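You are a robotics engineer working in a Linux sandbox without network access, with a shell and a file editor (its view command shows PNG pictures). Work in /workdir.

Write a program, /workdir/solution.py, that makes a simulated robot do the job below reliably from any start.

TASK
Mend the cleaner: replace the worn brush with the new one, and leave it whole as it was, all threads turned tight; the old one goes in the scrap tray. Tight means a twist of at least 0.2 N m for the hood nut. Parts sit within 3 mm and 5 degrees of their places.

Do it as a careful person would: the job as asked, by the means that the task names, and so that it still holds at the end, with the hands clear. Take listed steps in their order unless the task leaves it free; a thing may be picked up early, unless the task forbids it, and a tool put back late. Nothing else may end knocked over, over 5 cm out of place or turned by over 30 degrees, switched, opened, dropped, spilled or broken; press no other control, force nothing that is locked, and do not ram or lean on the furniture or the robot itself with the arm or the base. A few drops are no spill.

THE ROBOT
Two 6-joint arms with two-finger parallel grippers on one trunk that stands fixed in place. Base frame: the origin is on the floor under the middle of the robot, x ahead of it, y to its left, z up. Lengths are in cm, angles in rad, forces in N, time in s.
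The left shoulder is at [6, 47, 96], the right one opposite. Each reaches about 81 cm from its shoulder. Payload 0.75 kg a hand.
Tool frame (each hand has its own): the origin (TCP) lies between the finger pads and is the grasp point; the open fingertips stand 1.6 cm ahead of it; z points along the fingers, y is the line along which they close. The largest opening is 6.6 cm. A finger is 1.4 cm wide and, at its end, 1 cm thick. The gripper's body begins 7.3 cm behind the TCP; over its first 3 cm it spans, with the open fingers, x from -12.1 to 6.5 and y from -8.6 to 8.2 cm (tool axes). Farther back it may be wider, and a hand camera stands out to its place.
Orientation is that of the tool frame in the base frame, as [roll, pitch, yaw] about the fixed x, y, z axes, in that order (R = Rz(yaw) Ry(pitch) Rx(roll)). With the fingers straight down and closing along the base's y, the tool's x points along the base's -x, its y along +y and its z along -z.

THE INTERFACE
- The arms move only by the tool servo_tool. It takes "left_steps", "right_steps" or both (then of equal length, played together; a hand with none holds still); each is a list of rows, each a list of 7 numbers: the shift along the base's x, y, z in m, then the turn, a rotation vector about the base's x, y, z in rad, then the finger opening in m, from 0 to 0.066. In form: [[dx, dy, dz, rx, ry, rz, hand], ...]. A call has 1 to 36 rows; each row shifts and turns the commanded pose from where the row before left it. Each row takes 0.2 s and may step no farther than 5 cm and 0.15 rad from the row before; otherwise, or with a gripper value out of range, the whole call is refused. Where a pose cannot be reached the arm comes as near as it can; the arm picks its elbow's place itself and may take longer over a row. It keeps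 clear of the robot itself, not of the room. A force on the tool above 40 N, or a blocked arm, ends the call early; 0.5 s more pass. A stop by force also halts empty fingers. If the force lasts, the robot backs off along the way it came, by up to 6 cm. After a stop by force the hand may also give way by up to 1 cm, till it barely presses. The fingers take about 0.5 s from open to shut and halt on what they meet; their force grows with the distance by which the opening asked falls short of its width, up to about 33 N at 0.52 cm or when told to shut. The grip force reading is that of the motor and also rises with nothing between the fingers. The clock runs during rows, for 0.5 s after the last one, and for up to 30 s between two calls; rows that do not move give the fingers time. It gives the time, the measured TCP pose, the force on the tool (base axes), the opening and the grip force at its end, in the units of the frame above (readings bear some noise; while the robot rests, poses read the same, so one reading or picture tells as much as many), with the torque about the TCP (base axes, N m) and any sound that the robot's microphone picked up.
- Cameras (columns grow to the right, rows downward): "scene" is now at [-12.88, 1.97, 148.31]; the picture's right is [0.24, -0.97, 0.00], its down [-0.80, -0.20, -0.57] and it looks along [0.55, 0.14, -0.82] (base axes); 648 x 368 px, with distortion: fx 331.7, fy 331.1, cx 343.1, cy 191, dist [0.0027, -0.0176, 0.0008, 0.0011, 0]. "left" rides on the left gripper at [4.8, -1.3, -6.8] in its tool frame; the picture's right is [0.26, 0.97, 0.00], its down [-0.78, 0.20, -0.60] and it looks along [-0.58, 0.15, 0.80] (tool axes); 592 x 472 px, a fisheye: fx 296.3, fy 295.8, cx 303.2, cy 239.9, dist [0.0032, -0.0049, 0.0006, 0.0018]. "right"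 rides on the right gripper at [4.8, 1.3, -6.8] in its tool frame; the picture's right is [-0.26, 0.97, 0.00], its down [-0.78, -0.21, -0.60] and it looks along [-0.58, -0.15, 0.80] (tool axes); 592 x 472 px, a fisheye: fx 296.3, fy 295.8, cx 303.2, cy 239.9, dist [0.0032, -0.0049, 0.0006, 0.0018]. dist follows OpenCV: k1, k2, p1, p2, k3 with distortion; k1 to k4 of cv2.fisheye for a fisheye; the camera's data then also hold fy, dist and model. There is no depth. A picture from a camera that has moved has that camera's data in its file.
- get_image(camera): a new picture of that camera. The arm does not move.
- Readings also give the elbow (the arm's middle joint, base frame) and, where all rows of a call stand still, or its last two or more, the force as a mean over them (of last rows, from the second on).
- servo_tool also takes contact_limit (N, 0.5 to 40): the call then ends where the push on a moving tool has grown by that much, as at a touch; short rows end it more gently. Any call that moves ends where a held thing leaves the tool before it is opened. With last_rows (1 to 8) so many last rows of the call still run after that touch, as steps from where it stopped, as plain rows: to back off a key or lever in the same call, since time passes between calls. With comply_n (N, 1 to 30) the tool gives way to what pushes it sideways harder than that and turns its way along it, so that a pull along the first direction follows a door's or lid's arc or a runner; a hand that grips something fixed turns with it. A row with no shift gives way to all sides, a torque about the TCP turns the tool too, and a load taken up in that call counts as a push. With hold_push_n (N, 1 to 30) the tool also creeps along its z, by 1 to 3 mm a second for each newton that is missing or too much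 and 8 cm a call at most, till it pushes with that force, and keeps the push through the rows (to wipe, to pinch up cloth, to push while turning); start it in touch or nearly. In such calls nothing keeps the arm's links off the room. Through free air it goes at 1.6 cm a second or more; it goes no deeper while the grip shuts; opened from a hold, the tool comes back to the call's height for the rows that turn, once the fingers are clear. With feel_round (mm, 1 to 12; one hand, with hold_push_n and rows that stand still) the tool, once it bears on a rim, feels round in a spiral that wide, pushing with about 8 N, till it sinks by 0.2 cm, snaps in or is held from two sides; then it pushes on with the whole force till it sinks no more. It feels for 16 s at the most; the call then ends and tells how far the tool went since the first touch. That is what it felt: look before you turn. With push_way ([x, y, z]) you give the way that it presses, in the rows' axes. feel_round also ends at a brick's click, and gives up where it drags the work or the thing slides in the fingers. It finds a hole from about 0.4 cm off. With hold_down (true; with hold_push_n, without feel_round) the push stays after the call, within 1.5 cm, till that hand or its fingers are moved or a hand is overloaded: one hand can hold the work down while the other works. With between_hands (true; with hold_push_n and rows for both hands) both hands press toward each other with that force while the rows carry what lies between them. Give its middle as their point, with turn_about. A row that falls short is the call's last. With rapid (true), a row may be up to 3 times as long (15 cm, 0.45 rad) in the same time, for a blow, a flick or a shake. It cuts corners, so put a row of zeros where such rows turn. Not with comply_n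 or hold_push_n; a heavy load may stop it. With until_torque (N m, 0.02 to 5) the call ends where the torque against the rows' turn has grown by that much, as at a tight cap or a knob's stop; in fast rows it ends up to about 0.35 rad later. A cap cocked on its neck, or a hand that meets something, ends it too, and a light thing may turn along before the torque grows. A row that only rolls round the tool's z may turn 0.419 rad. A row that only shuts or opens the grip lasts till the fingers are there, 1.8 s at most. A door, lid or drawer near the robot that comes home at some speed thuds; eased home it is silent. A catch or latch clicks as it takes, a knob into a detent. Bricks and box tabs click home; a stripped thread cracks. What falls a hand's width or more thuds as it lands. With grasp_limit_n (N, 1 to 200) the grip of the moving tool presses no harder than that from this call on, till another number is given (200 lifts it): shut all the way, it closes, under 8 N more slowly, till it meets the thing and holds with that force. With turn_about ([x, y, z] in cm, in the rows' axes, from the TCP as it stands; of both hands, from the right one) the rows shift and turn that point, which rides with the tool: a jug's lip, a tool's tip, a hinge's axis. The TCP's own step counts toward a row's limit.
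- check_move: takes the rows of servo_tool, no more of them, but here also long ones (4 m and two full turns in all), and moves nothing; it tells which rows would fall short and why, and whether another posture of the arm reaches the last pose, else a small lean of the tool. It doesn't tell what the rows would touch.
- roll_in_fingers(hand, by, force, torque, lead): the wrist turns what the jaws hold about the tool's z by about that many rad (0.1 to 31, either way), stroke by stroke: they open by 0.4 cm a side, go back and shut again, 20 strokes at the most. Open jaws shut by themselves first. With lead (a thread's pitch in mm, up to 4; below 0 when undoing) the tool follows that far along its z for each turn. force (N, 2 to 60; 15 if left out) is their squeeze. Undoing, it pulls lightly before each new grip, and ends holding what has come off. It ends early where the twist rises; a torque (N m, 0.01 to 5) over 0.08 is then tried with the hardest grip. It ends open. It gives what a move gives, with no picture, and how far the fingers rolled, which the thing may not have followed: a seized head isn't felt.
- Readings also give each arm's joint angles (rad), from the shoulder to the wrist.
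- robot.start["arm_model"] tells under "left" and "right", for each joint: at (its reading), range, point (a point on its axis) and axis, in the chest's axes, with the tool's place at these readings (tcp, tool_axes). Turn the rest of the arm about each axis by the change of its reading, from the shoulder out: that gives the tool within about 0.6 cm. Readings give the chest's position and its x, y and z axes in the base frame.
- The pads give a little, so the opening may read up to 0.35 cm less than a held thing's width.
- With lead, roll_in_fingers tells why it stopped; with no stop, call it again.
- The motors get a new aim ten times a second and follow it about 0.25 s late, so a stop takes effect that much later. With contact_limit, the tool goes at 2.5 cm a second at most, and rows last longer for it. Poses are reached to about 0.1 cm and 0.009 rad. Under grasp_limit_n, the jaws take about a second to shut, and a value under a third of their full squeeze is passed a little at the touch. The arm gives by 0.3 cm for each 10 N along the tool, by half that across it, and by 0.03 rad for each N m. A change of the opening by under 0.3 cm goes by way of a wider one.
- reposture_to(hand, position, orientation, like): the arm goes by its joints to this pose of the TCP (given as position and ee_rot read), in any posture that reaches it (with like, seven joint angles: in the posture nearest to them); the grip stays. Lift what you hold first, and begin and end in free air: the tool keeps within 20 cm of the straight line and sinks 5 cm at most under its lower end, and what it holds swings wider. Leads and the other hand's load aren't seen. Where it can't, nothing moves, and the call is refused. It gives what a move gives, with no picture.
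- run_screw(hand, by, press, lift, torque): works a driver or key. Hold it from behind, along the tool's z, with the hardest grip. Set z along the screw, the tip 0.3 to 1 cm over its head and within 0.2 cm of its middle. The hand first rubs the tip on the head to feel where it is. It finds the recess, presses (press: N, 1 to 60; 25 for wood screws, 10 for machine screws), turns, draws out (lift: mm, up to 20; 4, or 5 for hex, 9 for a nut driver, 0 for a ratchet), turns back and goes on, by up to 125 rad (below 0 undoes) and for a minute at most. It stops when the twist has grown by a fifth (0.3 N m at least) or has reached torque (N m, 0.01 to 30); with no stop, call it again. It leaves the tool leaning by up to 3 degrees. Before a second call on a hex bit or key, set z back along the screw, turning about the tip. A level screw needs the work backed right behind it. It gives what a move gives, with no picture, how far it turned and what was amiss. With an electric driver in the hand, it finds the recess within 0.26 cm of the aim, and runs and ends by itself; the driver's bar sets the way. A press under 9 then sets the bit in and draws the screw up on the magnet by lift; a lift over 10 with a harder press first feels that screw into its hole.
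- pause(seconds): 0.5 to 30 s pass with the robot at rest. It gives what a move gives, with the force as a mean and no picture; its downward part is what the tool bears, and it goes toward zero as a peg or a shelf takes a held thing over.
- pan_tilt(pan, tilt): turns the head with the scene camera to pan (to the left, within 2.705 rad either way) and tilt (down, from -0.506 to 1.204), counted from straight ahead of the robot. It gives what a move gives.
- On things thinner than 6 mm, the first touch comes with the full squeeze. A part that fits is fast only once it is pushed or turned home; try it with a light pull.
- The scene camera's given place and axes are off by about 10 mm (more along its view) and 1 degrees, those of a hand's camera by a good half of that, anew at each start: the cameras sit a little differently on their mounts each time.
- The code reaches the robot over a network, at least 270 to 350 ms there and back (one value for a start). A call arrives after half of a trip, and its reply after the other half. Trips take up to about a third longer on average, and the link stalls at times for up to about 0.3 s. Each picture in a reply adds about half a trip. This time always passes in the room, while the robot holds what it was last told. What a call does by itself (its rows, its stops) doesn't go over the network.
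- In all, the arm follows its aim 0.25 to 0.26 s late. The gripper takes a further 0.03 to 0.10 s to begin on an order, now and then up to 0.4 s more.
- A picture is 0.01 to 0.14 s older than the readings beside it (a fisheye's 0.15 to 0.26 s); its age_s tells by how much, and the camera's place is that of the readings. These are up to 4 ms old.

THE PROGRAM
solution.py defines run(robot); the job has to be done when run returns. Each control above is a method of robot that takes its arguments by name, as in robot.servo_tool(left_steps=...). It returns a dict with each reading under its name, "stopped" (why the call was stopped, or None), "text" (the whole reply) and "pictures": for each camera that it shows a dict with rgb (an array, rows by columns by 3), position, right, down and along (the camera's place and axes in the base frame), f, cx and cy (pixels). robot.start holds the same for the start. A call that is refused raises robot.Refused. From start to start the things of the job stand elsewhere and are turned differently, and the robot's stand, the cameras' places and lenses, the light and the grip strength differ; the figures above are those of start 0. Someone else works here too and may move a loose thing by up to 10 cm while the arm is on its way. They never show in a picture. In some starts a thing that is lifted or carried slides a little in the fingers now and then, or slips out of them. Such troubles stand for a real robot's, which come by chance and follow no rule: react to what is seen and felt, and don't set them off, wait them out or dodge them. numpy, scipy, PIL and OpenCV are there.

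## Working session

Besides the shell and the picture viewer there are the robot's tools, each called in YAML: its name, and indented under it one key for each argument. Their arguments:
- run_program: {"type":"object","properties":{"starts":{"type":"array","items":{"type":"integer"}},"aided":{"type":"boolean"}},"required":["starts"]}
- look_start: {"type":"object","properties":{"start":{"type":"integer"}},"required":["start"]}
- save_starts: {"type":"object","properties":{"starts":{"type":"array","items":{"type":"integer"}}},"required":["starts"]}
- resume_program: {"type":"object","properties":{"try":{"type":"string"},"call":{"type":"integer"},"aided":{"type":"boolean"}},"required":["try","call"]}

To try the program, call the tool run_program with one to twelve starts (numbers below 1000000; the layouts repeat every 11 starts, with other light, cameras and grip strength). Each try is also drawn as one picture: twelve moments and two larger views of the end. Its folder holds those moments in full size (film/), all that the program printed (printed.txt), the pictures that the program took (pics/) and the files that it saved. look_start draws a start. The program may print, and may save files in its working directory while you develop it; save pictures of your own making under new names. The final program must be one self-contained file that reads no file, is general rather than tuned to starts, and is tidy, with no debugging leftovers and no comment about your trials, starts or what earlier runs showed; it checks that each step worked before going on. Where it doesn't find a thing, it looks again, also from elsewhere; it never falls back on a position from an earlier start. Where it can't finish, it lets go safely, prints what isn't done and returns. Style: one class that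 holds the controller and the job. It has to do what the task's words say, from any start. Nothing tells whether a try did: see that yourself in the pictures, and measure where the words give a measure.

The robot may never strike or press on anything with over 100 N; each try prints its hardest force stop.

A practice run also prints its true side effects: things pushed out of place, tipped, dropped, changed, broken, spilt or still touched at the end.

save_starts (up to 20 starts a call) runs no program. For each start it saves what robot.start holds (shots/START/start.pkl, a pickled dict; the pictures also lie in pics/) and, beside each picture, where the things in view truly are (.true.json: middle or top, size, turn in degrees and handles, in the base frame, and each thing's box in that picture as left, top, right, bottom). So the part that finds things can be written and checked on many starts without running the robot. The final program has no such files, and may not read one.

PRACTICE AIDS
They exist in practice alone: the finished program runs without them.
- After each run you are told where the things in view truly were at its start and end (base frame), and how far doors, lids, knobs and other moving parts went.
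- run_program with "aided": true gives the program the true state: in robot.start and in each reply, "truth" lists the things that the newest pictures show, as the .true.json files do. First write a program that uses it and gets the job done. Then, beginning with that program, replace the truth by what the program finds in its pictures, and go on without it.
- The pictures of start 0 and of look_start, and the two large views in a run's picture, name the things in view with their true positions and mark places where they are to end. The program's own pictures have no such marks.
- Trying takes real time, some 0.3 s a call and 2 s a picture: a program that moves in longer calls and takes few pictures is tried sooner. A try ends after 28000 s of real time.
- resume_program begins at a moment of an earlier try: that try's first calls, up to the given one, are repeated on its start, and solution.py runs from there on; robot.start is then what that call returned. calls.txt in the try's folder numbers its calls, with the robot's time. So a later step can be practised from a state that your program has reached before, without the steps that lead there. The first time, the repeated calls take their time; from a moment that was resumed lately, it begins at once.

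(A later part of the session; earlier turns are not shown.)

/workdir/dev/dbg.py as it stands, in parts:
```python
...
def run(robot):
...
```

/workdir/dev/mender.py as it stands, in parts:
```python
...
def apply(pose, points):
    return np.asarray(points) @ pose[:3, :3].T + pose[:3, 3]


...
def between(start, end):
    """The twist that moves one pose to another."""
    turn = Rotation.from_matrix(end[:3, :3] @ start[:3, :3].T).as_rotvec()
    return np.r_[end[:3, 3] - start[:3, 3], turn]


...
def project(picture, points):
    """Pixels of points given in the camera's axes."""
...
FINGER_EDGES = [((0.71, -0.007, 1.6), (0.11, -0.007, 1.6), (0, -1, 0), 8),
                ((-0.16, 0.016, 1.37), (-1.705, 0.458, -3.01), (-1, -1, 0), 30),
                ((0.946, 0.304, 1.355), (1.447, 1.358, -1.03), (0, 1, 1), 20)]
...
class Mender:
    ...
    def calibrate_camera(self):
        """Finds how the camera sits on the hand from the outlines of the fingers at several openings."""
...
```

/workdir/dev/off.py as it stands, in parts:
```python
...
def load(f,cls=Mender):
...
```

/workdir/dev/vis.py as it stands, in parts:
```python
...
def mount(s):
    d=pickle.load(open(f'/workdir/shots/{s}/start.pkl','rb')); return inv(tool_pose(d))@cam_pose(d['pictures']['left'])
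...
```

run_program:
  starts: [112,113,114,115,116,117,118,119,120,121,122,123]
  aided: true

```text
start 112: the program ran to its end; ended at 619 s after 292 calls; force stops 0; side effects: none; picture: runs/026_start112/film.png
truly, at the start (base frame, cm): new brush middle [65.5, 11.0, 76.3], turned -133.0 degrees; brush hood middle [52.0, 11.7, 81.3], turned -135.0 degrees; splash guard middle [52.0, 11.7, 84.8], turned -135.0 degrees; hood nut middle [55.9, 15.6, 85.9], turned -135.0 degrees; hood nut middle [48.0, 7.7, 85.9], turned -135.0 degrees; scrap top [42.9, -0.5, 74.6], turned 5.0 degrees; scrap tray middle [42.9, -0.6, 75.5], turned 5.0 degrees
truly, at the end (base frame, cm): 
mishap the nut left the fingers
mishap the guard left the fingers
mishap the bridge left the fingers
mishap the hand has no room at the bridge
mishap the hand has no room at the bridge
mishap the hand has no room at the bridge
mishap the hand has no room at the bridge
FAILED at step 5 RuntimeError('the hand has no room at the bridge')
calls 292 t 618.8 real 883 cpu 60

start 113: the program ran to its end; ended at 432 s after 211 calls; force stops 0; side effects: none; picture: runs/026_start113/film.png
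truly, at the start (base frame, cm): new brush middle [48.3, 27.8, 76.3], turned -99.0 degrees; brush hood middle [52.0, 18.7, 81.3], turned -135.0 degrees; splash guard middle [52.0, 18.7, 84.8], turned -135.0 degrees; hood nut middle [55.9, 22.7, 85.9], turned -135.0 degrees; hood nut middle [48.0, 14.8, 85.9], turned -135.0 degrees; scrap top [41.5, 9.4, 74.8], turned 154.0 degrees; scrap tray middle [41.5, 9.3, 75.6], turned 154.0 degrees
truly, at the end (base frame, cm): new brush middle [48.3, 27.8, 76.3], turned -99.0 degrees; brush hood middle [52.0, 18.7, 81.3], turned -135.0 degrees; splash guard middle [52.0, 18.7, 84.8], turned -135.0 degrees; hood nut middle [52.9, 19.9, 85.9], turned -25.0 degrees; hood nut middle [60.8, 32.5, 74.7], turned -74.0 degrees; scrap top [41.5, 9.4, 74.8], turned 154.0 degrees; hold-down bar middle [73.2, 40.0, 74.6], turned -46.0 degrees; hold-down bar middle [76.7, 43.5, 74.6], turned -45.0 degrees; red-ended solar panel middle [74.6, 59.1, 75.5], turned -45.0 degrees; red-ended solar panel middle [79.4, 63.8, 75.5], turned 133.0 degrees; red-ended solar panel middle [84.1, 68.6, 75.5], turned 135.0 degrees; red-ended solar panel middle [88.8, 73.3, 75.5], turned -46.0 degrees; long panel board middle [91.2, 75.7, 74.7], turned -135.0 degrees; red-ended solar panel middle [93.6, 78.0, 75.5], turned 134.0 degrees
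mishap the nut left the fingers
mishap the nut has moved
mishap the nut has moved
mishap the nut has moved
mishap the nut has moved
FAILED at step 2 RuntimeError('the nut has moved')
calls 211 t 431.1 real 607 cpu 32

start 114: the program ran to its end; ended at 1132 s after 456 calls; force stops 0; side effects: none; picture: runs/026_start114/film.png
truly, at the start (base frame, cm): new brush middle [41.1, 14.0, 76.3], turned 1.0 degrees; brush hood middle [52.0, 11.7, 81.3], turned -135.0 degrees; splash guard middle [52.0, 11.7, 84.8], turned -135.0 degrees; hood nut middle [55.9, 15.6, 85.9], turned -135.0 degrees; hood nut middle [48.0, 7.7, 85.9], turned -135.0 degrees; scrap top [34.3, 3.9, 74.4], turned -135.0 degrees; scrap tray middle [34.3, 3.9, 75.2], turned -135.0 degrees; hold-down bar middle [73.2, 32.9, 74.6], turned -46.0 degrees
truly, at the end (base frame, cm): fitted brush middle [53.2, 12.9, 80.7], turned -135.0 degrees; new brush middle [50.8, 10.4, 80.7], turned -26.0 degrees; bearing bridge middle [37.3, 11.6, 76.1], turned -131.0 degrees; brush hood middle [45.0, 25.7, 77.0], turned -134.0 degrees; splash guard middle [55.6, 26.6, 74.4], turned -135.0 degrees; hood nut middle [48.2, 18.5, 74.7], turned -172.0 degrees; hood nut middle [53.7, 32.7, 74.7], turned -77.0 degrees; worn brush middle [34.5, 3.9, 76.7], turned -137.0 degrees; scrap top [34.3, 3.9, 74.4], turned -135.0 degrees; hold-down bar middle [73.2, 32.9, 74.6], turned -46.0 degrees; hold-down bar middle [76.7, 36.4, 74.6], turned -45.0 degrees; red-ended solar panel middle [74.6, 52.0, 75.5], turned -45.0 degrees; red-ended solar panel middle [79.4, 56.7, 75.5], turned 133.0 degrees; red-ended solar panel middle [84.1, 61.5, 75.5], turned 135.0 degrees; red-ended solar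 panel middle [88.8, 66.2, 75.5], turned -46.0 degrees; long panel board middle [91.2, 68.6, 74.7], turned -135.0 degrees
mishap the hood left the fingers
mishap the worn brush left the fingers
mishap the worn brush left the fingers
mishap the bridge left the fingers
mishap the bridge has moved
mishap the bridge has moved
mishap the bridge wasn't found
mishap the bridge wasn't found
FAILED at step 9 RuntimeError("the bridge wasn't found")
calls 456 t 1131.5 real 1619 cpu 200

start 115: the program ran to its end; ended at 468 s after 211 calls; force stops 0; side effects: none; picture: runs/026_start115/film.png
truly, at the start (base frame, cm): new brush middle [54.9, 27.6, 76.3], turned 62.0 degrees; brush hood middle [52.0, 11.7, 81.3], turned -135.0 degrees; splash guard middle [52.0, 11.7, 84.8], turned -135.0 degrees; hood nut middle [55.9, 15.6, 85.9], turned -135.0 degrees; hood nut middle [48.0, 7.7, 85.9], turned -135.0 degrees; scrap top [34.3, 3.9, 74.4], turned -135.0 degrees; scrap tray middle [34.3, 3.9, 75.2], turned -135.0 degrees
truly, at the end (base frame, cm): fitted brush middle [53.2, 12.9, 80.7], turned -135.0 degrees; new brush middle [54.9, 27.6, 76.3], turned 62.0 degrees; bearing bridge middle [52.0, 11.7, 83.7], turned -135.0 degrees; brush hood middle [52.0, 11.6, 81.3], turned -135.0 degrees; splash guard middle [46.8, 19.3, 74.4], turned -134.0 degrees; hood nut middle [29.4, 11.6, 74.7], turned -116.0 degrees; hood nut middle [32.7, 15.4, 74.7], turned -76.0 degrees; scrap top [34.3, 3.9, 74.4], turned -135.0 degrees; hold-down bar middle [73.2, 32.9, 74.6], turned -46.0 degrees; hold-down bar middle [76.7, 36.4, 74.6], turned -45.0 degrees; red-ended solar panel middle [74.6, 52.0, 75.5], turned -45.0 degrees; red-ended solar panel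 middle [79.4, 56.8, 75.5], turned 133.0 degrees; red-ended solar panel middle [84.1, 61.5, 75.5], turned 135.0 degrees; scrap tray middle [34.3, 3.9, 75.2], turned -135.0 degrees; leaflet middle [82.4, -5.1, 87.3], turned -145.0 degrees
mishap the guard left the fingers
mishap the hand has no room at the guard
mishap the hand has no room at the guard
mishap the hand has no room at the guard
mishap the hand has no room at the guard
FAILED at step 3 RuntimeError('the hand has no room at the guard')
calls 211 t 468.1 real 682 cpu 38

start 116: the program ran to its end; ended at 1097 s after 446 calls; force stops 0; side effects: none; picture: runs/026_start116/film.png
truly, at the start (base frame, cm): new brush middle [53.6, 38.5, 76.3], turned 60.0 degrees; brush hood middle [48.4, 22.3, 81.3], turned -135.0 degrees; splash guard middle [48.4, 22.3, 84.8], turned -135.0 degrees; hood nut middle [52.4, 26.2, 85.9], turned -135.0 degrees; hood nut middle [44.5, 18.3, 85.9], turned -135.0 degrees; scrap top [30.8, 14.5, 74.4], turned -135.0 degrees; scrap tray middle [30.8, 14.5, 75.2], turned -135.0 degrees
truly, at the end (base frame, cm): fitted brush middle [49.7, 23.5, 80.7], turned -135.0 degrees; new brush middle [53.6, 38.5, 76.3], turned 60.0 degrees; bearing bridge middle [62.8, 37.7, 74.4], turned -135.0 degrees; brush hood middle [41.1, 30.0, 77.0], turned -135.0 degrees; splash guard middle [50.4, 44.9, 74.4], turned -135.0 degrees; hood nut middle [36.6, 7.5, 74.7], turned -92.0 degrees; hood nut middle [29.6, 25.8, 74.7], turned 40.0 degrees; worn brush middle [31.0, 14.5, 76.7], turned -134.0 degrees; scrap top [30.8, 14.5, 74.4], turned -135.0 degrees; red-ended solar panel middle [71.1, 62.6, 75.5], turned -45.0 degrees; hold-down bar middle [69.7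, 43.5, 74.6], turned -46.0 degrees; hold-down bar middle [73.2, 47.0, 74.6], turned -45.0 degrees; red-ended solar panel middle [75.8, 67.4, 75.5], turned 133.0 degrees; red-ended solar panel middle [80.6, 72.1, 75.5], turned 135.0 degrees; red-ended solar panel middle [85.3, 76.8, 75.5], turned -46.0 degrees; long panel board middle [87.7, 79.2, 74.7], turned -135.0 degrees
mishap the nut left the fingers
mishap the worn brush isn't in the tray
mishap the worn brush wasn't found
mishap the worn brush wasn't found
mishap the worn brush wasn't found
mishap the worn brush wasn't found
FAILED at step 7 RuntimeError("the worn brush wasn't found")
calls 446 t 1096.8 real 1463 cpu 94

start 117: the program ran to its end; ended at 296 s after 121 calls; force stops 0; side effects: none; picture: runs/026_start117/film.png
truly, at the start (base frame, cm): new brush middle [50.5, 28.9, 76.3], turned 52.0 degrees; brush hood middle [55.5, 15.2, 81.3], turned -135.0 degrees; splash guard middle [55.5, 15.2, 84.8], turned -135.0 degrees; hood nut middle [59.5, 19.2, 85.9], turned -135.0 degrees; hood nut middle [51.5, 11.3, 85.9], turned -135.0 degrees; scrap top [42.2, 9.4, 74.6], turned -134.0 degrees; scrap tray middle [42.2, 9.5, 75.5], turned -134.0 degrees
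truly, at the end (base frame, cm): new brush middle [50.5, 28.9, 76.3], turned 52.0 degrees; brush hood middle [55.5, 15.2, 81.3], turned -135.0 degrees; splash guard middle [55.5, 15.2, 84.8], turned -135.0 degrees; hood nut middle [59.5, 19.2, 85.9], turned -135.0 degrees; hood nut middle [40.7, 11.5, 75.2], turned 67.0 degrees; scrap top [42.2, 9.4, 74.6], turned -134.0 degrees; scrap tray middle [42.2, 9.5, 75.5], turned -134.0 degrees
mishap the nut left the fingers
mishap the hand has no room at the nut
mishap the hand has no room at the nut
mishap the hand has no room at the nut
mishap the hand has no room at the nut
FAILED at step 1 RuntimeError('the hand has no room at the nut')
calls 121 t 296.0 real 441 cpu 72

start 118: the program ran to its end; ended at 231 s after 106 calls; force stops 0; side effects: none; picture: runs/026_start118/film.png
truly, at the start (base frame, cm): new brush middle [38.0, 9.5, 76.3], turned -131.0 degrees; brush hood middle [52.0, 11.7, 81.3], turned -135.0 degrees; splash guard middle [52.0, 11.7, 84.8], turned -135.0 degrees; hood nut middle [55.9, 15.6, 85.9], turned -135.0 degrees; hood nut middle [48.0, 7.7, 85.9], turned -135.0 degrees; scrap top [52.9, -0.6, 74.4], turned 110.0 degrees; scrap tray middle [52.9, -0.6, 75.2], turned 110.0 degrees
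truly, at the end (base frame, cm): new brush middle [38.0, 9.5, 76.3], turned -131.0 degrees; brush hood middle [52.0, 11.7, 81.3], turned -135.0 degrees; splash guard middle [52.0, 11.7, 84.8], turned -135.0 degrees; hood nut middle [55.9, 15.6, 85.9], turned -135.0 degrees; hood nut middle [55.9, -8.4, 74.7], turned -90.0 degrees; scrap top [52.9, -0.6, 74.4], turned 110.0 degrees; hold-down bar middle [73.2, 32.9, 74.6], turned -46.0 degrees; hold-down bar middle [76.7, 36.4, 74.6], turned -45.0 degrees; red-ended solar panel middle [74.6, 52.0, 75.5], turned -45.0 degrees; red-ended solar panel middle [79.4, 56.7, 75.5], turned 133.0 degrees; scrap tray middle [52.9, -0.6, 75.2], turned 110.0 degrees; red-ended solar panel middle [84.1, 61.5, 75.5], turned 135.0 degrees
mishap the nut left the fingers
mishap the hand has no room at the nut
mishap the hand has no room at the nut
mishap the hand has no room at the nut
mishap the hand has no room at the nut
FAILED at step 1 RuntimeError('the hand has no room at the nut')
calls 106 t 231.3 real 323 cpu 28

start 119: the program ran to its end; ended at 288 s after 117 calls; force stops 0; side effects: none; picture: runs/026_start119/film.png
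truly, at the start (base frame, cm): new brush middle [59.3, 38.0, 76.3], turned -85.0 degrees; brush hood middle [52.0, 18.8, 81.3], turned -135.0 degrees; splash guard middle [52.0, 18.8, 84.8], turned -135.0 degrees; hood nut middle [55.9, 22.7, 85.9], turned -135.0 degrees; hood nut middle [48.0, 14.8, 85.9], turned -135.0 degrees; scrap top [34.3, 11.0, 74.4], turned -135.0 degrees; scrap tray middle [34.3, 11.0, 75.2], turned -135.0 degrees; leaflet middle [74.4, 0.0, 87.3], turned -143.0 degrees; hold-down bar middle [73.2, 40.0, 74.6], turned -46.0 degrees
truly, at the end (base frame, cm): new brush middle [59.3, 38.0, 76.3], turned -85.0 degrees; brush hood middle [52.0, 18.8, 81.3], turned -135.0 degrees; splash guard middle [52.0, 18.8, 84.8], turned -135.0 degrees; hood nut middle [55.9, 22.7, 85.9], turned -135.0 degrees; hood nut middle [50.1, 18.2, 85.9], turned -75.0 degrees; scrap top [34.3, 11.0, 74.4], turned -135.0 degrees; scrap tray middle [34.3, 11.0, 75.2], turned -135.0 degrees; leaflet middle [74.4, 0.0, 87.3], turned -143.0 degrees
mishap the nut left the fingers
mishap the hand has no room at the nut
mishap the hand has no room at the nut
mishap the hand has no room at the nut
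mishap the hand has no room at the nut
FAILED at step 1 RuntimeError('the hand has no room at the nut')
calls 117 t 288.1 real 424 cpu 66

start 120: the program ran to its end; ended at 501 s after 221 calls; force stops 1, the hardest at 40 N; side effects: none; picture: runs/026_start120/film.png
truly, at the start (base frame, cm): new brush middle [56.3, 38.2, 76.3], turned 62.0 degrees; brush hood middle [55.5, 15.2, 81.3], turned -135.0 degrees; splash guard middle [55.5, 15.2, 84.8], turned -135.0 degrees; hood nut middle [59.5, 19.2, 85.9], turned -135.0 degrees; hood nut middle [51.5, 11.2, 85.9], turned -135.0 degrees; scrap top [44.3, 6.0, 74.6], turned -162.0 degrees; scrap tray middle [44.3, 6.0, 75.5], turned -162.0 degrees; leaflet middle [74.1, -4.8, 87.3], turned -144.0 degrees
truly, at the end (base frame, cm): fitted brush middle [56.7, 16.4, 80.7], turned -135.0 degrees; new brush middle [56.3, 38.2, 76.3], turned 62.0 degrees; bearing bridge middle [55.5, 15.2, 83.7], turned -135.0 degrees; brush hood middle [55.5, 15.2, 81.3], turned -135.0 degrees; splash guard middle [55.5, 15.2, 84.8], turned -135.0 degrees; hood nut middle [72.8, 19.9, 74.7], turned 147.0 degrees; hood nut middle [40.7, 24.2, 74.7], turned 160.0 degrees; scrap top [44.3, 6.0, 74.6], turned -162.0 degrees; scrap tray middle [44.3, 6.0, 75.5], turned -162.0 degrees; leaflet middle [74.1, -4.8, 87.3], turned -144.0 degrees; hold-down bar middle [76.7, 36.4, 74.6], turned -46.0 degrees; hold-down bar middle [80.3, 40.0, 74.6], turned -45.0 degrees
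mishap stopped in row 14 (left hand): the force on the tool passed its limit at 40 N (the readings are from after the stop); the commanded pose is now the measured one
mishap the nut left the fingers
mishap the nut left the fingers
mishap the hand has no room at the nut
mishap the hand has no room at the nut
mishap the hand has no room at the nut
mishap the hand has no room at the nut
FAILED at step 2 RuntimeError('the hand has no room at the nut')
calls 221 t 500.9 real 729 cpu 78

start 121: the program ran to its end; ended at 1001 s after 469 calls; force stops 0; side effects: none; picture: runs/026_start121/film.png
truly, at the start (base frame, cm): new brush middle [52.4, 38.8, 76.3], turned 24.0 degrees; brush hood middle [52.0, 18.8, 81.3], turned -135.0 degrees; splash guard middle [52.0, 18.8, 84.8], turned -135.0 degrees; hood nut middle [55.9, 22.7, 85.9], turned -135.0 degrees; hood nut middle [48.0, 14.8, 85.9], turned -135.0 degrees; scrap top [34.3, 11.0, 74.4], turned -135.0 degrees; scrap tray middle [34.3, 11.0, 75.2], turned -135.0 degrees
truly, at the end (base frame, cm): fitted brush middle [53.2, 20.0, 80.7], turned -135.0 degrees; bearing bridge middle [52.0, 18.7, 83.7], turned -135.0 degrees; brush hood middle [52.0, 18.7, 81.3], turned -135.0 degrees; splash guard middle [51.3, 29.2, 74.4], turned -143.0 degrees; hood nut middle [60.0, 45.0, 74.7], turned -80.0 degrees; hood nut middle [25.3, 16.9, 74.7], turned -46.0 degrees; worn brush middle [34.7, 10.5, 76.7], turned -135.0 degrees; scrap top [34.3, 10.9, 74.4], turned -135.0 degrees; hold-down bar middle [73.2, 40.0, 74.6], turned -46.0 degrees; hold-down bar middle [76.7, 43.5, 74.6], turned -45.0 degrees; red-ended solar panel middle [74.6, 59.1, 75.5], turned -45.0 degrees; red-ended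 solar panel middle [79.3, 63.8, 75.5], turned 133.0 degrees; leaflet middle [69.9, 2.6, 87.3], turned -142.0 degrees; red-ended solar panel middle [84.1, 68.6, 75.5], turned 135.0 degrees; scrap tray middle [34.3, 10.9, 75.2], turned -135.0 degrees
mishap the nut left the fingers
mishap the nut left the fingers
mishap the bridge left the fingers
mishap the bridge left the fingers
mishap the hood left the fingers
mishap the guard left the fingers
mishap the hand has no room at the guard
mishap the hand has no room at the guard
mishap the hand has no room at the guard
mishap the hand has no room at the guard
FAILED at step 11 RuntimeError('the hand has no room at the guard')
calls 469 t 1000.6 real 1390 cpu 103

start 122: the program ran to its end; ended at 12 s after 10 calls; force stops 0; side effects: none; picture: runs/026_start122/film.png
truly, at the start (base frame, cm): new brush middle [42.3, 15.6, 76.3], turned 53.0 degrees; brush hood middle [52.0, 11.7, 81.3], turned -135.0 degrees; splash guard middle [52.0, 11.7, 84.8], turned -135.0 degrees; hood nut middle [55.9, 15.6, 85.9], turned -135.0 degrees; hood nut middle [48.0, 7.7, 85.9], turned -135.0 degrees; scrap top [34.3, 3.9, 74.4], turned -135.0 degrees; scrap tray middle [34.3, 3.9, 75.2], turned -135.0 degrees
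truly, at the end (base frame, cm): new brush middle [42.3, 15.6, 76.3], turned 53.0 degrees; brush hood middle [52.0, 11.7, 81.3], turned -135.0 degrees; splash guard middle [52.0, 11.7, 84.8], turned -135.0 degrees; hood nut middle [55.9, 15.6, 85.9], turned -135.0 degrees; hood nut middle [48.0, 7.7, 85.9], turned -135.0 degrees; scrap top [34.3, 3.9, 74.4], turned -135.0 degrees; scrap tray middle [34.3, 3.9, 75.2], turned -135.0 degrees
FAILED at step 0 RuntimeError("the fingers weren't made out in the hand's camera")
calls 10 t 11.1 real 24 cpu 3

start 123: the program ran to its end; ended at 722 s after 302 calls; force stops 0; side effects: bu hood on the floor; picture: runs/026_start123/film.png
truly, at the start (base frame, cm): new brush middle [65.5, 11.0, 76.3], turned -133.0 degrees; brush hood middle [52.0, 11.7, 81.3], turned -135.0 degrees; splash guard middle [52.0, 11.7, 84.8], turned -135.0 degrees; hood nut middle [55.9, 15.6, 85.9], turned -135.0 degrees; hood nut middle [48.0, 7.7, 85.9], turned -135.0 degrees; scrap top [42.9, -0.5, 74.6], turned 5.0 degrees; scrap tray middle [42.9, -0.6, 75.5], turned 5.0 degrees
truly, at the end (base frame, cm): fitted brush middle [53.2, 12.9, 80.7], turned -136.0 degrees; new brush middle [65.5, 11.0, 76.3], turned -133.0 degrees; bearing bridge middle [52.0, 11.7, 83.7], turned -135.0 degrees; splash guard middle [32.3, 7.4, 74.4], turned -135.0 degrees; hood nut middle [58.8, 26.2, 74.7], turned -50.0 degrees; hood nut middle [48.6, 30.8, 74.7], turned 57.0 degrees; worn brush middle [50.8, 10.5, 80.7], turned -135.0 degrees; scrap top [42.9, -0.5, 74.6], turned 5.0 degrees; scrap tray middle [42.9, -0.6, 75.5], turned 5.0 degrees; leaflet middle [76.6, -10.0, 87.3], turned -152.0 degrees; hold-down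 bar middle [73.2, 32.9, 74.6], turned -46.0 degrees; hold-down bar middle [76.7, 36.4, 74.6], turned -45.0 degrees
mishap the nut left the fingers
mishap the guard left the fingers
mishap the hood left the fingers
mishap the hand has no room at the hood
mishap the hand has no room at the hood
mishap the hand has no room at the hood
mishap the hand has no room at the hood
FAILED at step 4 RuntimeError('the hand has no room at the hood')
calls 302 t 722.2 real 1026 cpu 105
```

```bash
cd /workdir; for r in runs/026_*; do echo "== $r"; grep -A14 "DROP" $r/log.txt | grep -E "DROP|TRUE|!!|MISHAP" | sed 's/  */ /g' | cut -c1-220; done
```

```text
== runs/026_start112
[ 90 192.3] DROP nut after 15.4 at [ 5.46 6.78 15.92 -144.39 1.88]
[ 91 193.6] MISHAP the nut left the fingers
[ 209 438.1] DROP guard after 9.5 at [-2.59 0.62 15.6 -0.04 2.2 ]
[ 210 439.4] MISHAP the guard left the fingers
[ 267 556.2] DROP bridge after 15.3 at [ 8.22 3.66 15.3 -0.06 1.5 ]
[ 268 557.4] MISHAP the bridge left the fingers
== runs/026_start113
[ 168 349.5] DROP nut after 10.1 at [ -1.49 0.64 15.55 -92.9 2.34]
[ 169 350.8] MISHAP the nut left the fingers
[ 174 358.6] TRUE worn brush [(-1.7, -0.0, 6.7, 0.0, 0)]
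== runs/026_start114
[ 208 453.6] DROP hood after 11.9 at [ 0.52 -0.11 15.91 0.07 5.4 ]
[ 209 455.2] MISHAP the hood left the fingers
[ 282 604.6] DROP worn brush after 7.1 at [-1.67 -0.03 12.56 -0.17 1.66]
[ 283 605.8] MISHAP the worn brush left the fingers
[ 288 612.1] TRUE hood nut [(2.12, 7.5, 0.7, -37.0, 0), (16.05, 13.65, 0.7, 58.0, 0)]
[ 341 722.0] DROP bridge after 23.7 at [-8.45 8.36 14.68 -0.09 1.04]
[ 342 723.2] MISHAP the bridge left the fingers
[ 347 729.9] TRUE hood nut [(2.12, 7.5, 0.7, -37.0, 0), (16.05, 13.65, 0.7, 58.0, 0)]
== runs/026_start115
[ 193 438.9] DROP guard after 12.7 at [ 5.24 2.8 15.28 -0.02 3.09]
[ 194 440.3] MISHAP the guard left the fingers
== runs/026_start116
[ 90 199.5] DROP nut after 14.6 at [ -9.79 10.67 15.59 -117.1 1.49]
[ 91 200.8] MISHAP the nut left the fingers
== runs/026_start117
[ 95 218.2] DROP nut after 20.1 at [ -15.39 10.76 15.6 -123.08 1.61]
[ 96 219.4] MISHAP the nut left the fingers
== runs/026_start118
[ 88 194.9] DROP nut after 1.9 at [ -5.58 -0.44 14.77 -74.43 1.46]
[ 89 196.2] MISHAP the nut left the fingers
== runs/026_start119
[ 91 216.1] DROP nut after 11.9 at [ 2.33 2.84 15.3 -131.66 1.6 ]
[ 92 217.5] MISHAP the nut left the fingers
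== runs/026_start120
[ 102 227.4] DROP nut after 21.1 at [ -3.76 14.89 15.39 -135.33 0.92]
[ 103 228.6] MISHAP the nut left the fingers
[ 199 438.1] DROP nut after 3.8 at [ 6.75 -0.28 15.27 -73.37 9.52]
[ 200 439.4] MISHAP the nut left the fingers
[ 205 446.7] TRUE worn brush [(-1.7, -0.0, 6.7, 0.0, 0)]
== runs/026_start121
[ 92 210.6] DROP nut after 18.2 at [ -10.64 14.02 15.31 -129.27 1.07]
[ 93 212.2] MISHAP the nut left the fingers
[ 196 431.3] DROP nut after 28.7 at [ -14.9 13.81 15.39 -144.04 1.08]
[ 197 432.5] MISHAP the nut left the fingers
[ 202 440.6] TRUE worn brush [(-1.84, -0.0, 6.7, 0.0, 0)]
[ 270 592.2] DROP bridge after 4.9 at [ 0.08 -0.1 15.13 -0.16 0.86]
[ 271 593.4] MISHAP the bridge left the fingers
[ 351 756.0] DROP bridge after 12.2 at [-16.89 -6.03 12.69 0.13 2.18]
[ 352 757.2] MISHAP the bridge left the fingers
[ 396 856.6] DROP hood after 14.1 at [-0.03 10.54 14.92 0.64 1.05]
[ 397 858.0] MISHAP the hood left the fingers
[ 451 973.3] DROP guard after 26.4 at [ 7.43 2.17 15.13 0.01 0.83]
[ 452 974.5] MISHAP the guard left the fingers
== runs/026_start122
== runs/026_start123
[ 93 205.9] DROP nut after 20.8 at [ 8.7 11.12 15.61 -139.65 1.29]
[ 94 207.1] MISHAP the nut left the fingers
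[ 222 488.4] DROP guard after 33.1 at [-16.85 11.35 7.02 -0.16 0.91]
[ 223 489.9] MISHAP the guard left the fingers
[ 268 589.8] DROP hood after 15.7 at [ 0.32 3.08 16.17 0.07 3.8 ]
[ 269 591.3] MISHAP the hood left the fingers
[ 270 591.3] TRUE brush hood [(-80.75, 61.66, -71.0, -32.0, 180)]
```

```bash
cd /workdir; cat runs/026_start122/log.txt | cut -c1-200; ls runs/026_start122/pics runs/026_start122/ov; cat dev/mont.py; cat dev/off.py
```

```text
[   0    0.0] == step 0
[   1    0.0]    TRUE brush hood [(-0.0, -0.0, 7.3, 0.0, 0)]
[   1    0.0]    TRUE splash guard [(-0.0, -0.0, 10.8, 0.0, 0)]
[   1    0.0]    TRUE hood nut [(5.52, -0.0, 11.9, 0.0, 0), (-5.66, -0.0, 11.9, 0.0, 0)]
[   1    0.0]    TRUE scrap tray [(-18.03, 7.0, 1.2, 0.0, 0)]
[   2    2.0]    TRUE new brush [(-4.1, 9.62, 2.3, -172.0, 0)]
[   2    3.8] > calibrate_camera
[   3    5.0]   fingers 5.0 {} 4.98 0.0 [  30.3    45.02  111.71 -179.98    0.84]
[   5    6.9]   fingers 3.5 {} 3.52 0.0 [  30.25   45.1   111.7  -179.94    0.84]
[   7    8.7]   fingers 2.0 {} 2.02 0.0 [  30.22   45.11  111.64 -179.96    0.95]
[   9   11.1]   fingers 6.6 {} 6.56 0.1 [  30.21   45.07  111.64 -179.98    0.96]
[  10   11.1] Traceback (most recent call last):
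  File "/workdir/dev/dbg.py", line 136, in run
    else: m.mend()
          ~~~~~~^^
  File "/workdir/dev/dbg.py", line 116, in mend
    for s.step,f in list(enumerate(s.steps()))[s.step:CFG.get('until',99)]: s.ckpt(); f()
                                                                                      ~^^
  File "/workdir/dev/mender.py", line 1227, in prepare
    self.calibrate_camera()
    ~~~~~~~~~~~~~~~~~~~~~^^
  File "/workdir/dev/dbg.py", line 121, in g
    try: r=getattr(super(Dbg,s),name)(*a,**k)
           ~~~~~~~~~~~~~~~~~~~~~~~~~~^^^^^^^^
  File "/workdir/dev/mender.py", line 693, in calibrate_camera
    raise RuntimeError("the fingers weren't made out in the hand's camera")
RuntimeError: the fingers weren't made out in the hand's camera

runs/026_start122/ov:
0004.pkl
0006.pkl
0008.pkl
0010.pkl

runs/026_start122/pics:
000_left.json
000_left.png
000_right.json
000_right.png
000_scene.json
000_scene.png
004_left.json
004_left.png
007_left.json
007_left.png
009_left.json
009_left.png
012_left.json
012_left.png
import sys
from PIL import Image, ImageDraw
# mont.py out cols scale rot files...
out,cols,sc,rot=sys.argv[1],int(sys.argv[2]),float(sys.argv[3]),int(sys.argv[4])
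ims=[]
for f in sys.argv[5:]:
    crop=None
    if ':' in f: f,c=f.split(':'); crop=tuple(map(int,c.split(',')))
    import glob; f=sorted(glob.glob(f))[0]
    im=Image.open(f).convert('RGB')
    if crop: im=im.crop(crop)
    im=im.resize((int(im.width*sc),int(im.height*sc)),Image.LANCZOS).rotate(rot,expand=True)
    ImageDraw.Draw(im).text((3,3),f.split('/')[-1],fill=(255,255,0))
    ims.append(im)
W=max(i.width for i in ims);H=max(i.height for i in ims)
m=Image.new('RGB',(W*cols,H*((len(ims)+cols-1)//cols)))
for k,i in enumerate(ims): m.paste(i,((k%cols)*W,(k//cols)*H))
m.save(out)
import sys,pickle,glob; sys.path.insert(0,'/workdir/dev')
from mender import *
from dbg import overlay,xyz
def load(f,cls=Mender):
    d=pickle.load(open(f,'rb')); m=cls.__new__(cls); pic=d.pop('pic'); pic['rgb']=cv2.imdecode(d.pop('png'),1); pic['tone']=np.sqrt(pic['rgb'].astype(np.float32)/255+.01)
    th=[SimpleNamespace(**{**t,**PARTS[t['kind']]}) for t in d['things']]; held=[t for t,h in zip(th,d['held']) if h]
    m.__dict__.update(d); m.things=th; m.held=held[0] if held else None
    m.base,m.hood,m.guard,m.bridge=th[:4]; m.nuts=th[4:6]; m.brushes=th[6:8]; m.new_brush,m.tray=th[8:10]
    for t in th:
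        if not hasattr(t,'prior'): t.prior=t.pose
    return m,pic
```

```bash
cd /workdir; python3 dev/mont.py /tmp/m.png 2 1 0 runs/026_start122/pics/0{04,07,09,12}_left.png
```

```text
(no output)
```

View /tmp/m.png

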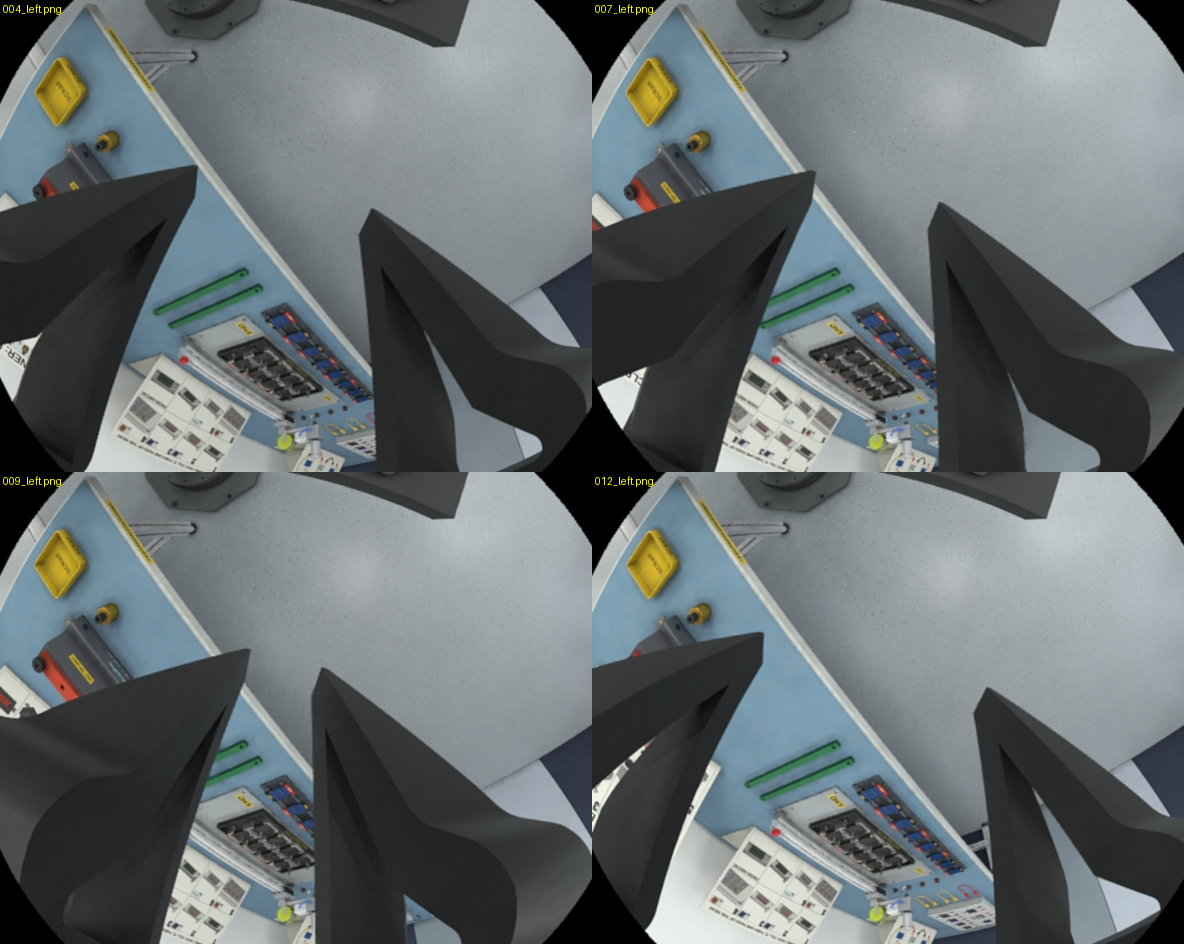

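```bash
cd /workdir; cat > dev/t_cal.py <<'EOF'
import sys,glob; sys.path.insert(0,'/workdir/dev')
from off import *
import mender
np.set_printoptions(precision=3,suppress=True,linewidth=200)
def test(run,draw=False):
    fs=sorted(glob.glob(run+'/ov/*.pkl'))[:4]
    L=[load(f) for f in fs]; m=L[0][0]; pics=[p for _,p in L]; it=iter(pics); given=m.mount.copy()
    m.set_fingers=lambda o:None; m.take_picture=lambda:next(it)
    try: r=m.calibrate_camera(); ok=True
    except RuntimeError as e: ok=False; r=None
    print(run[-12:],ok,r,'given',given[:3,3],'mount',m.mount[:3,3],'d',between(given,m.mount)[:3],np.degrees(between(given,m.mount)[3:]))
    if draw:
        ims=[]
        for pic,o in zip(pics,(5,3.5,2,6.6)):
            im=pic['rgb'][...,::-1].copy()
            for M,c in((given,(0,0,255)),(m.mount,(0,255,0))):
                for side in(-1,1):
                    for a,b,_,n in FINGER_EDGES:
                        P=(np.linspace(a,b,n)+[0,o/2,0])*[1,side,1]
                        for u in project(pic,apply(inv(M),P)): cv2.circle(im,tuple(np.round(u).astype(int).tolist()),1,c,-1)
            ims.append(im)
        cv2.imwrite('/tmp/m.png',np.vstack([np.hstack(ims[:2]),np.hstack(ims[2:])]))
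if __name__=='__main__':
    for r in sys.argv[1:]: test(r,len(sys.argv)==2)
EOF
python3 dev/t_cal.py runs/025_* runs/026_*; python3 dev/t_cal.py runs/026_start122
```

```text
025_start100 True None given [ 4.666 -1.623 -6.727] mount [ 5.531 -1.472 -6.251] d [0.865 0.151 0.476] [ 0.353 -0.611 -0.187]
025_start101 True None given [ 4.826 -1.369 -6.583] mount [ 4.328 -1.864 -6.135] d [-0.499 -0.495  0.448] [ 0.107 -0.468  0.275]
025_start102 True None given [ 4.576 -1.419 -6.758] mount [ 4.245 -1.95  -6.057] d [-0.331 -0.531  0.701] [ 0.081 -0.341  0.272]
025_start103 True None given [ 4.396 -0.916 -6.677] mount [ 5.336 -1.235 -8.134] d [ 0.939 -0.319 -1.457] [ 0.293 -0.66  -0.392]
025_start104 True None given [ 4.866 -1.239 -6.791] mount [ 5.306 -1.865 -7.458] d [ 0.44  -0.626 -0.667] [-0.468 -0.6   -0.229]
025_start105 True None given [ 4.663 -1.125 -6.709] mount [ 4.991 -1.504 -6.461] d [ 0.328 -0.379  0.248] [-0.475 -0.01  -0.449]
025_start106 True None given [ 4.724 -1.345 -6.713] mount [ 4.964 -0.947 -6.335] d [0.24  0.399 0.378] [-0.296 -0.318 -0.446]
025_start107 True None given [ 4.864 -1.193 -6.769] mount [ 4.697 -1.365 -6.392] d [-0.167 -0.171  0.376] [-0.75  -0.457 -0.203]
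025_start108 True None given [ 4.648 -1.178 -6.836] mount [ 5.72  -1.03  -6.443] d [1.072 0.148 0.393] [-0.043 -0.269  0.067]
025_start109 True None given [ 4.765 -1.281 -6.719] mount [ 4.296 -1.445 -4.972] d [-0.469 -0.163  1.747] [-0.153 -0.825 -0.318]
025_start110 True None given [ 4.708 -1.4   -6.909] mount [ 5.109 -1.865 -7.658] d [ 0.401 -0.465 -0.749] [ 0.071 -0.894 -0.377]
025_start111 True None given [ 4.783 -1.261 -6.828] mount [ 5.687 -1.666 -6.831] d [ 0.904 -0.405 -0.003] [ 0.383 -0.254  0.266]
026_start112 True None given [ 5.032 -1.13  -6.517] mount [ 4.875 -1.497 -6.952] d [-0.156 -0.367 -0.435] [-0.542 -0.839 -0.243]
026_start113 True None given [ 4.877 -1.41  -6.742] mount [ 4.777 -1.216 -6.602] d [-0.1    0.194  0.14 ] [-0.392 -0.102 -0.054]
026_start114 True None given [ 4.632 -1.192 -6.64 ] mount [ 4.144 -1.603 -6.87 ] d [-0.488 -0.411 -0.23 ] [ 0.124 -0.583  0.184]
026_start115 True None given [ 4.632 -1.389 -6.798] mount [ 4.676 -1.564 -6.702] d [ 0.044 -0.175  0.095] [-0.845 -1.003 -0.357]
026_start116 True None given [ 4.726 -1.096 -6.69 ] mount [ 4.409 -0.905 -6.674] d [-0.316  0.191  0.016] [-0.375 -0.246  0.129]
026_start117 True None given [ 4.908 -1.211 -6.612] mount [ 5.952 -1.957 -7.513] d [ 1.044 -0.746 -0.901] [-0.141 -1.604 -0.136]
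026_start118 True None given [ 4.72  -1.377 -6.714] mount [ 4.925 -1.176 -6.824] d [ 0.205  0.201 -0.111] [-0.579 -0.877 -0.268]
026_start119 True None given [ 4.756 -1.343 -6.746] mount [ 4.622 -1.595 -7.633] d [-0.134 -0.252 -0.886] [ 0.35  -0.488  0.12 ]
026_start120 True None given [ 4.844 -1.104 -6.75 ] mount [ 4.575 -1.297 -6.41 ] d [-0.269 -0.193  0.339] [-0.28  -0.929 -0.611]
026_start121 True None given [ 4.937 -1.206 -6.721] mount [ 5.67  -1.592 -6.434] d [ 0.733 -0.386  0.288] [ 0.257 -0.586 -0.804]
026_start122 False None given [ 4.865 -1.589 -6.632] mount [ 4.865 -1.589 -6.632] d [0. 0. 0.] [0. 0. 0.]
026_start123 True None given [ 4.786 -1.171 -6.87 ] mount [ 4.583 -0.665 -6.898] d [-0.203  0.506 -0.029] [ 0.577 -0.665  0.098]
026_start122 False None given [ 4.865 -1.589 -6.632] mount [ 4.865 -1.589 -6.632] d [0. 0. 0.] [0. 0. 0.]
```

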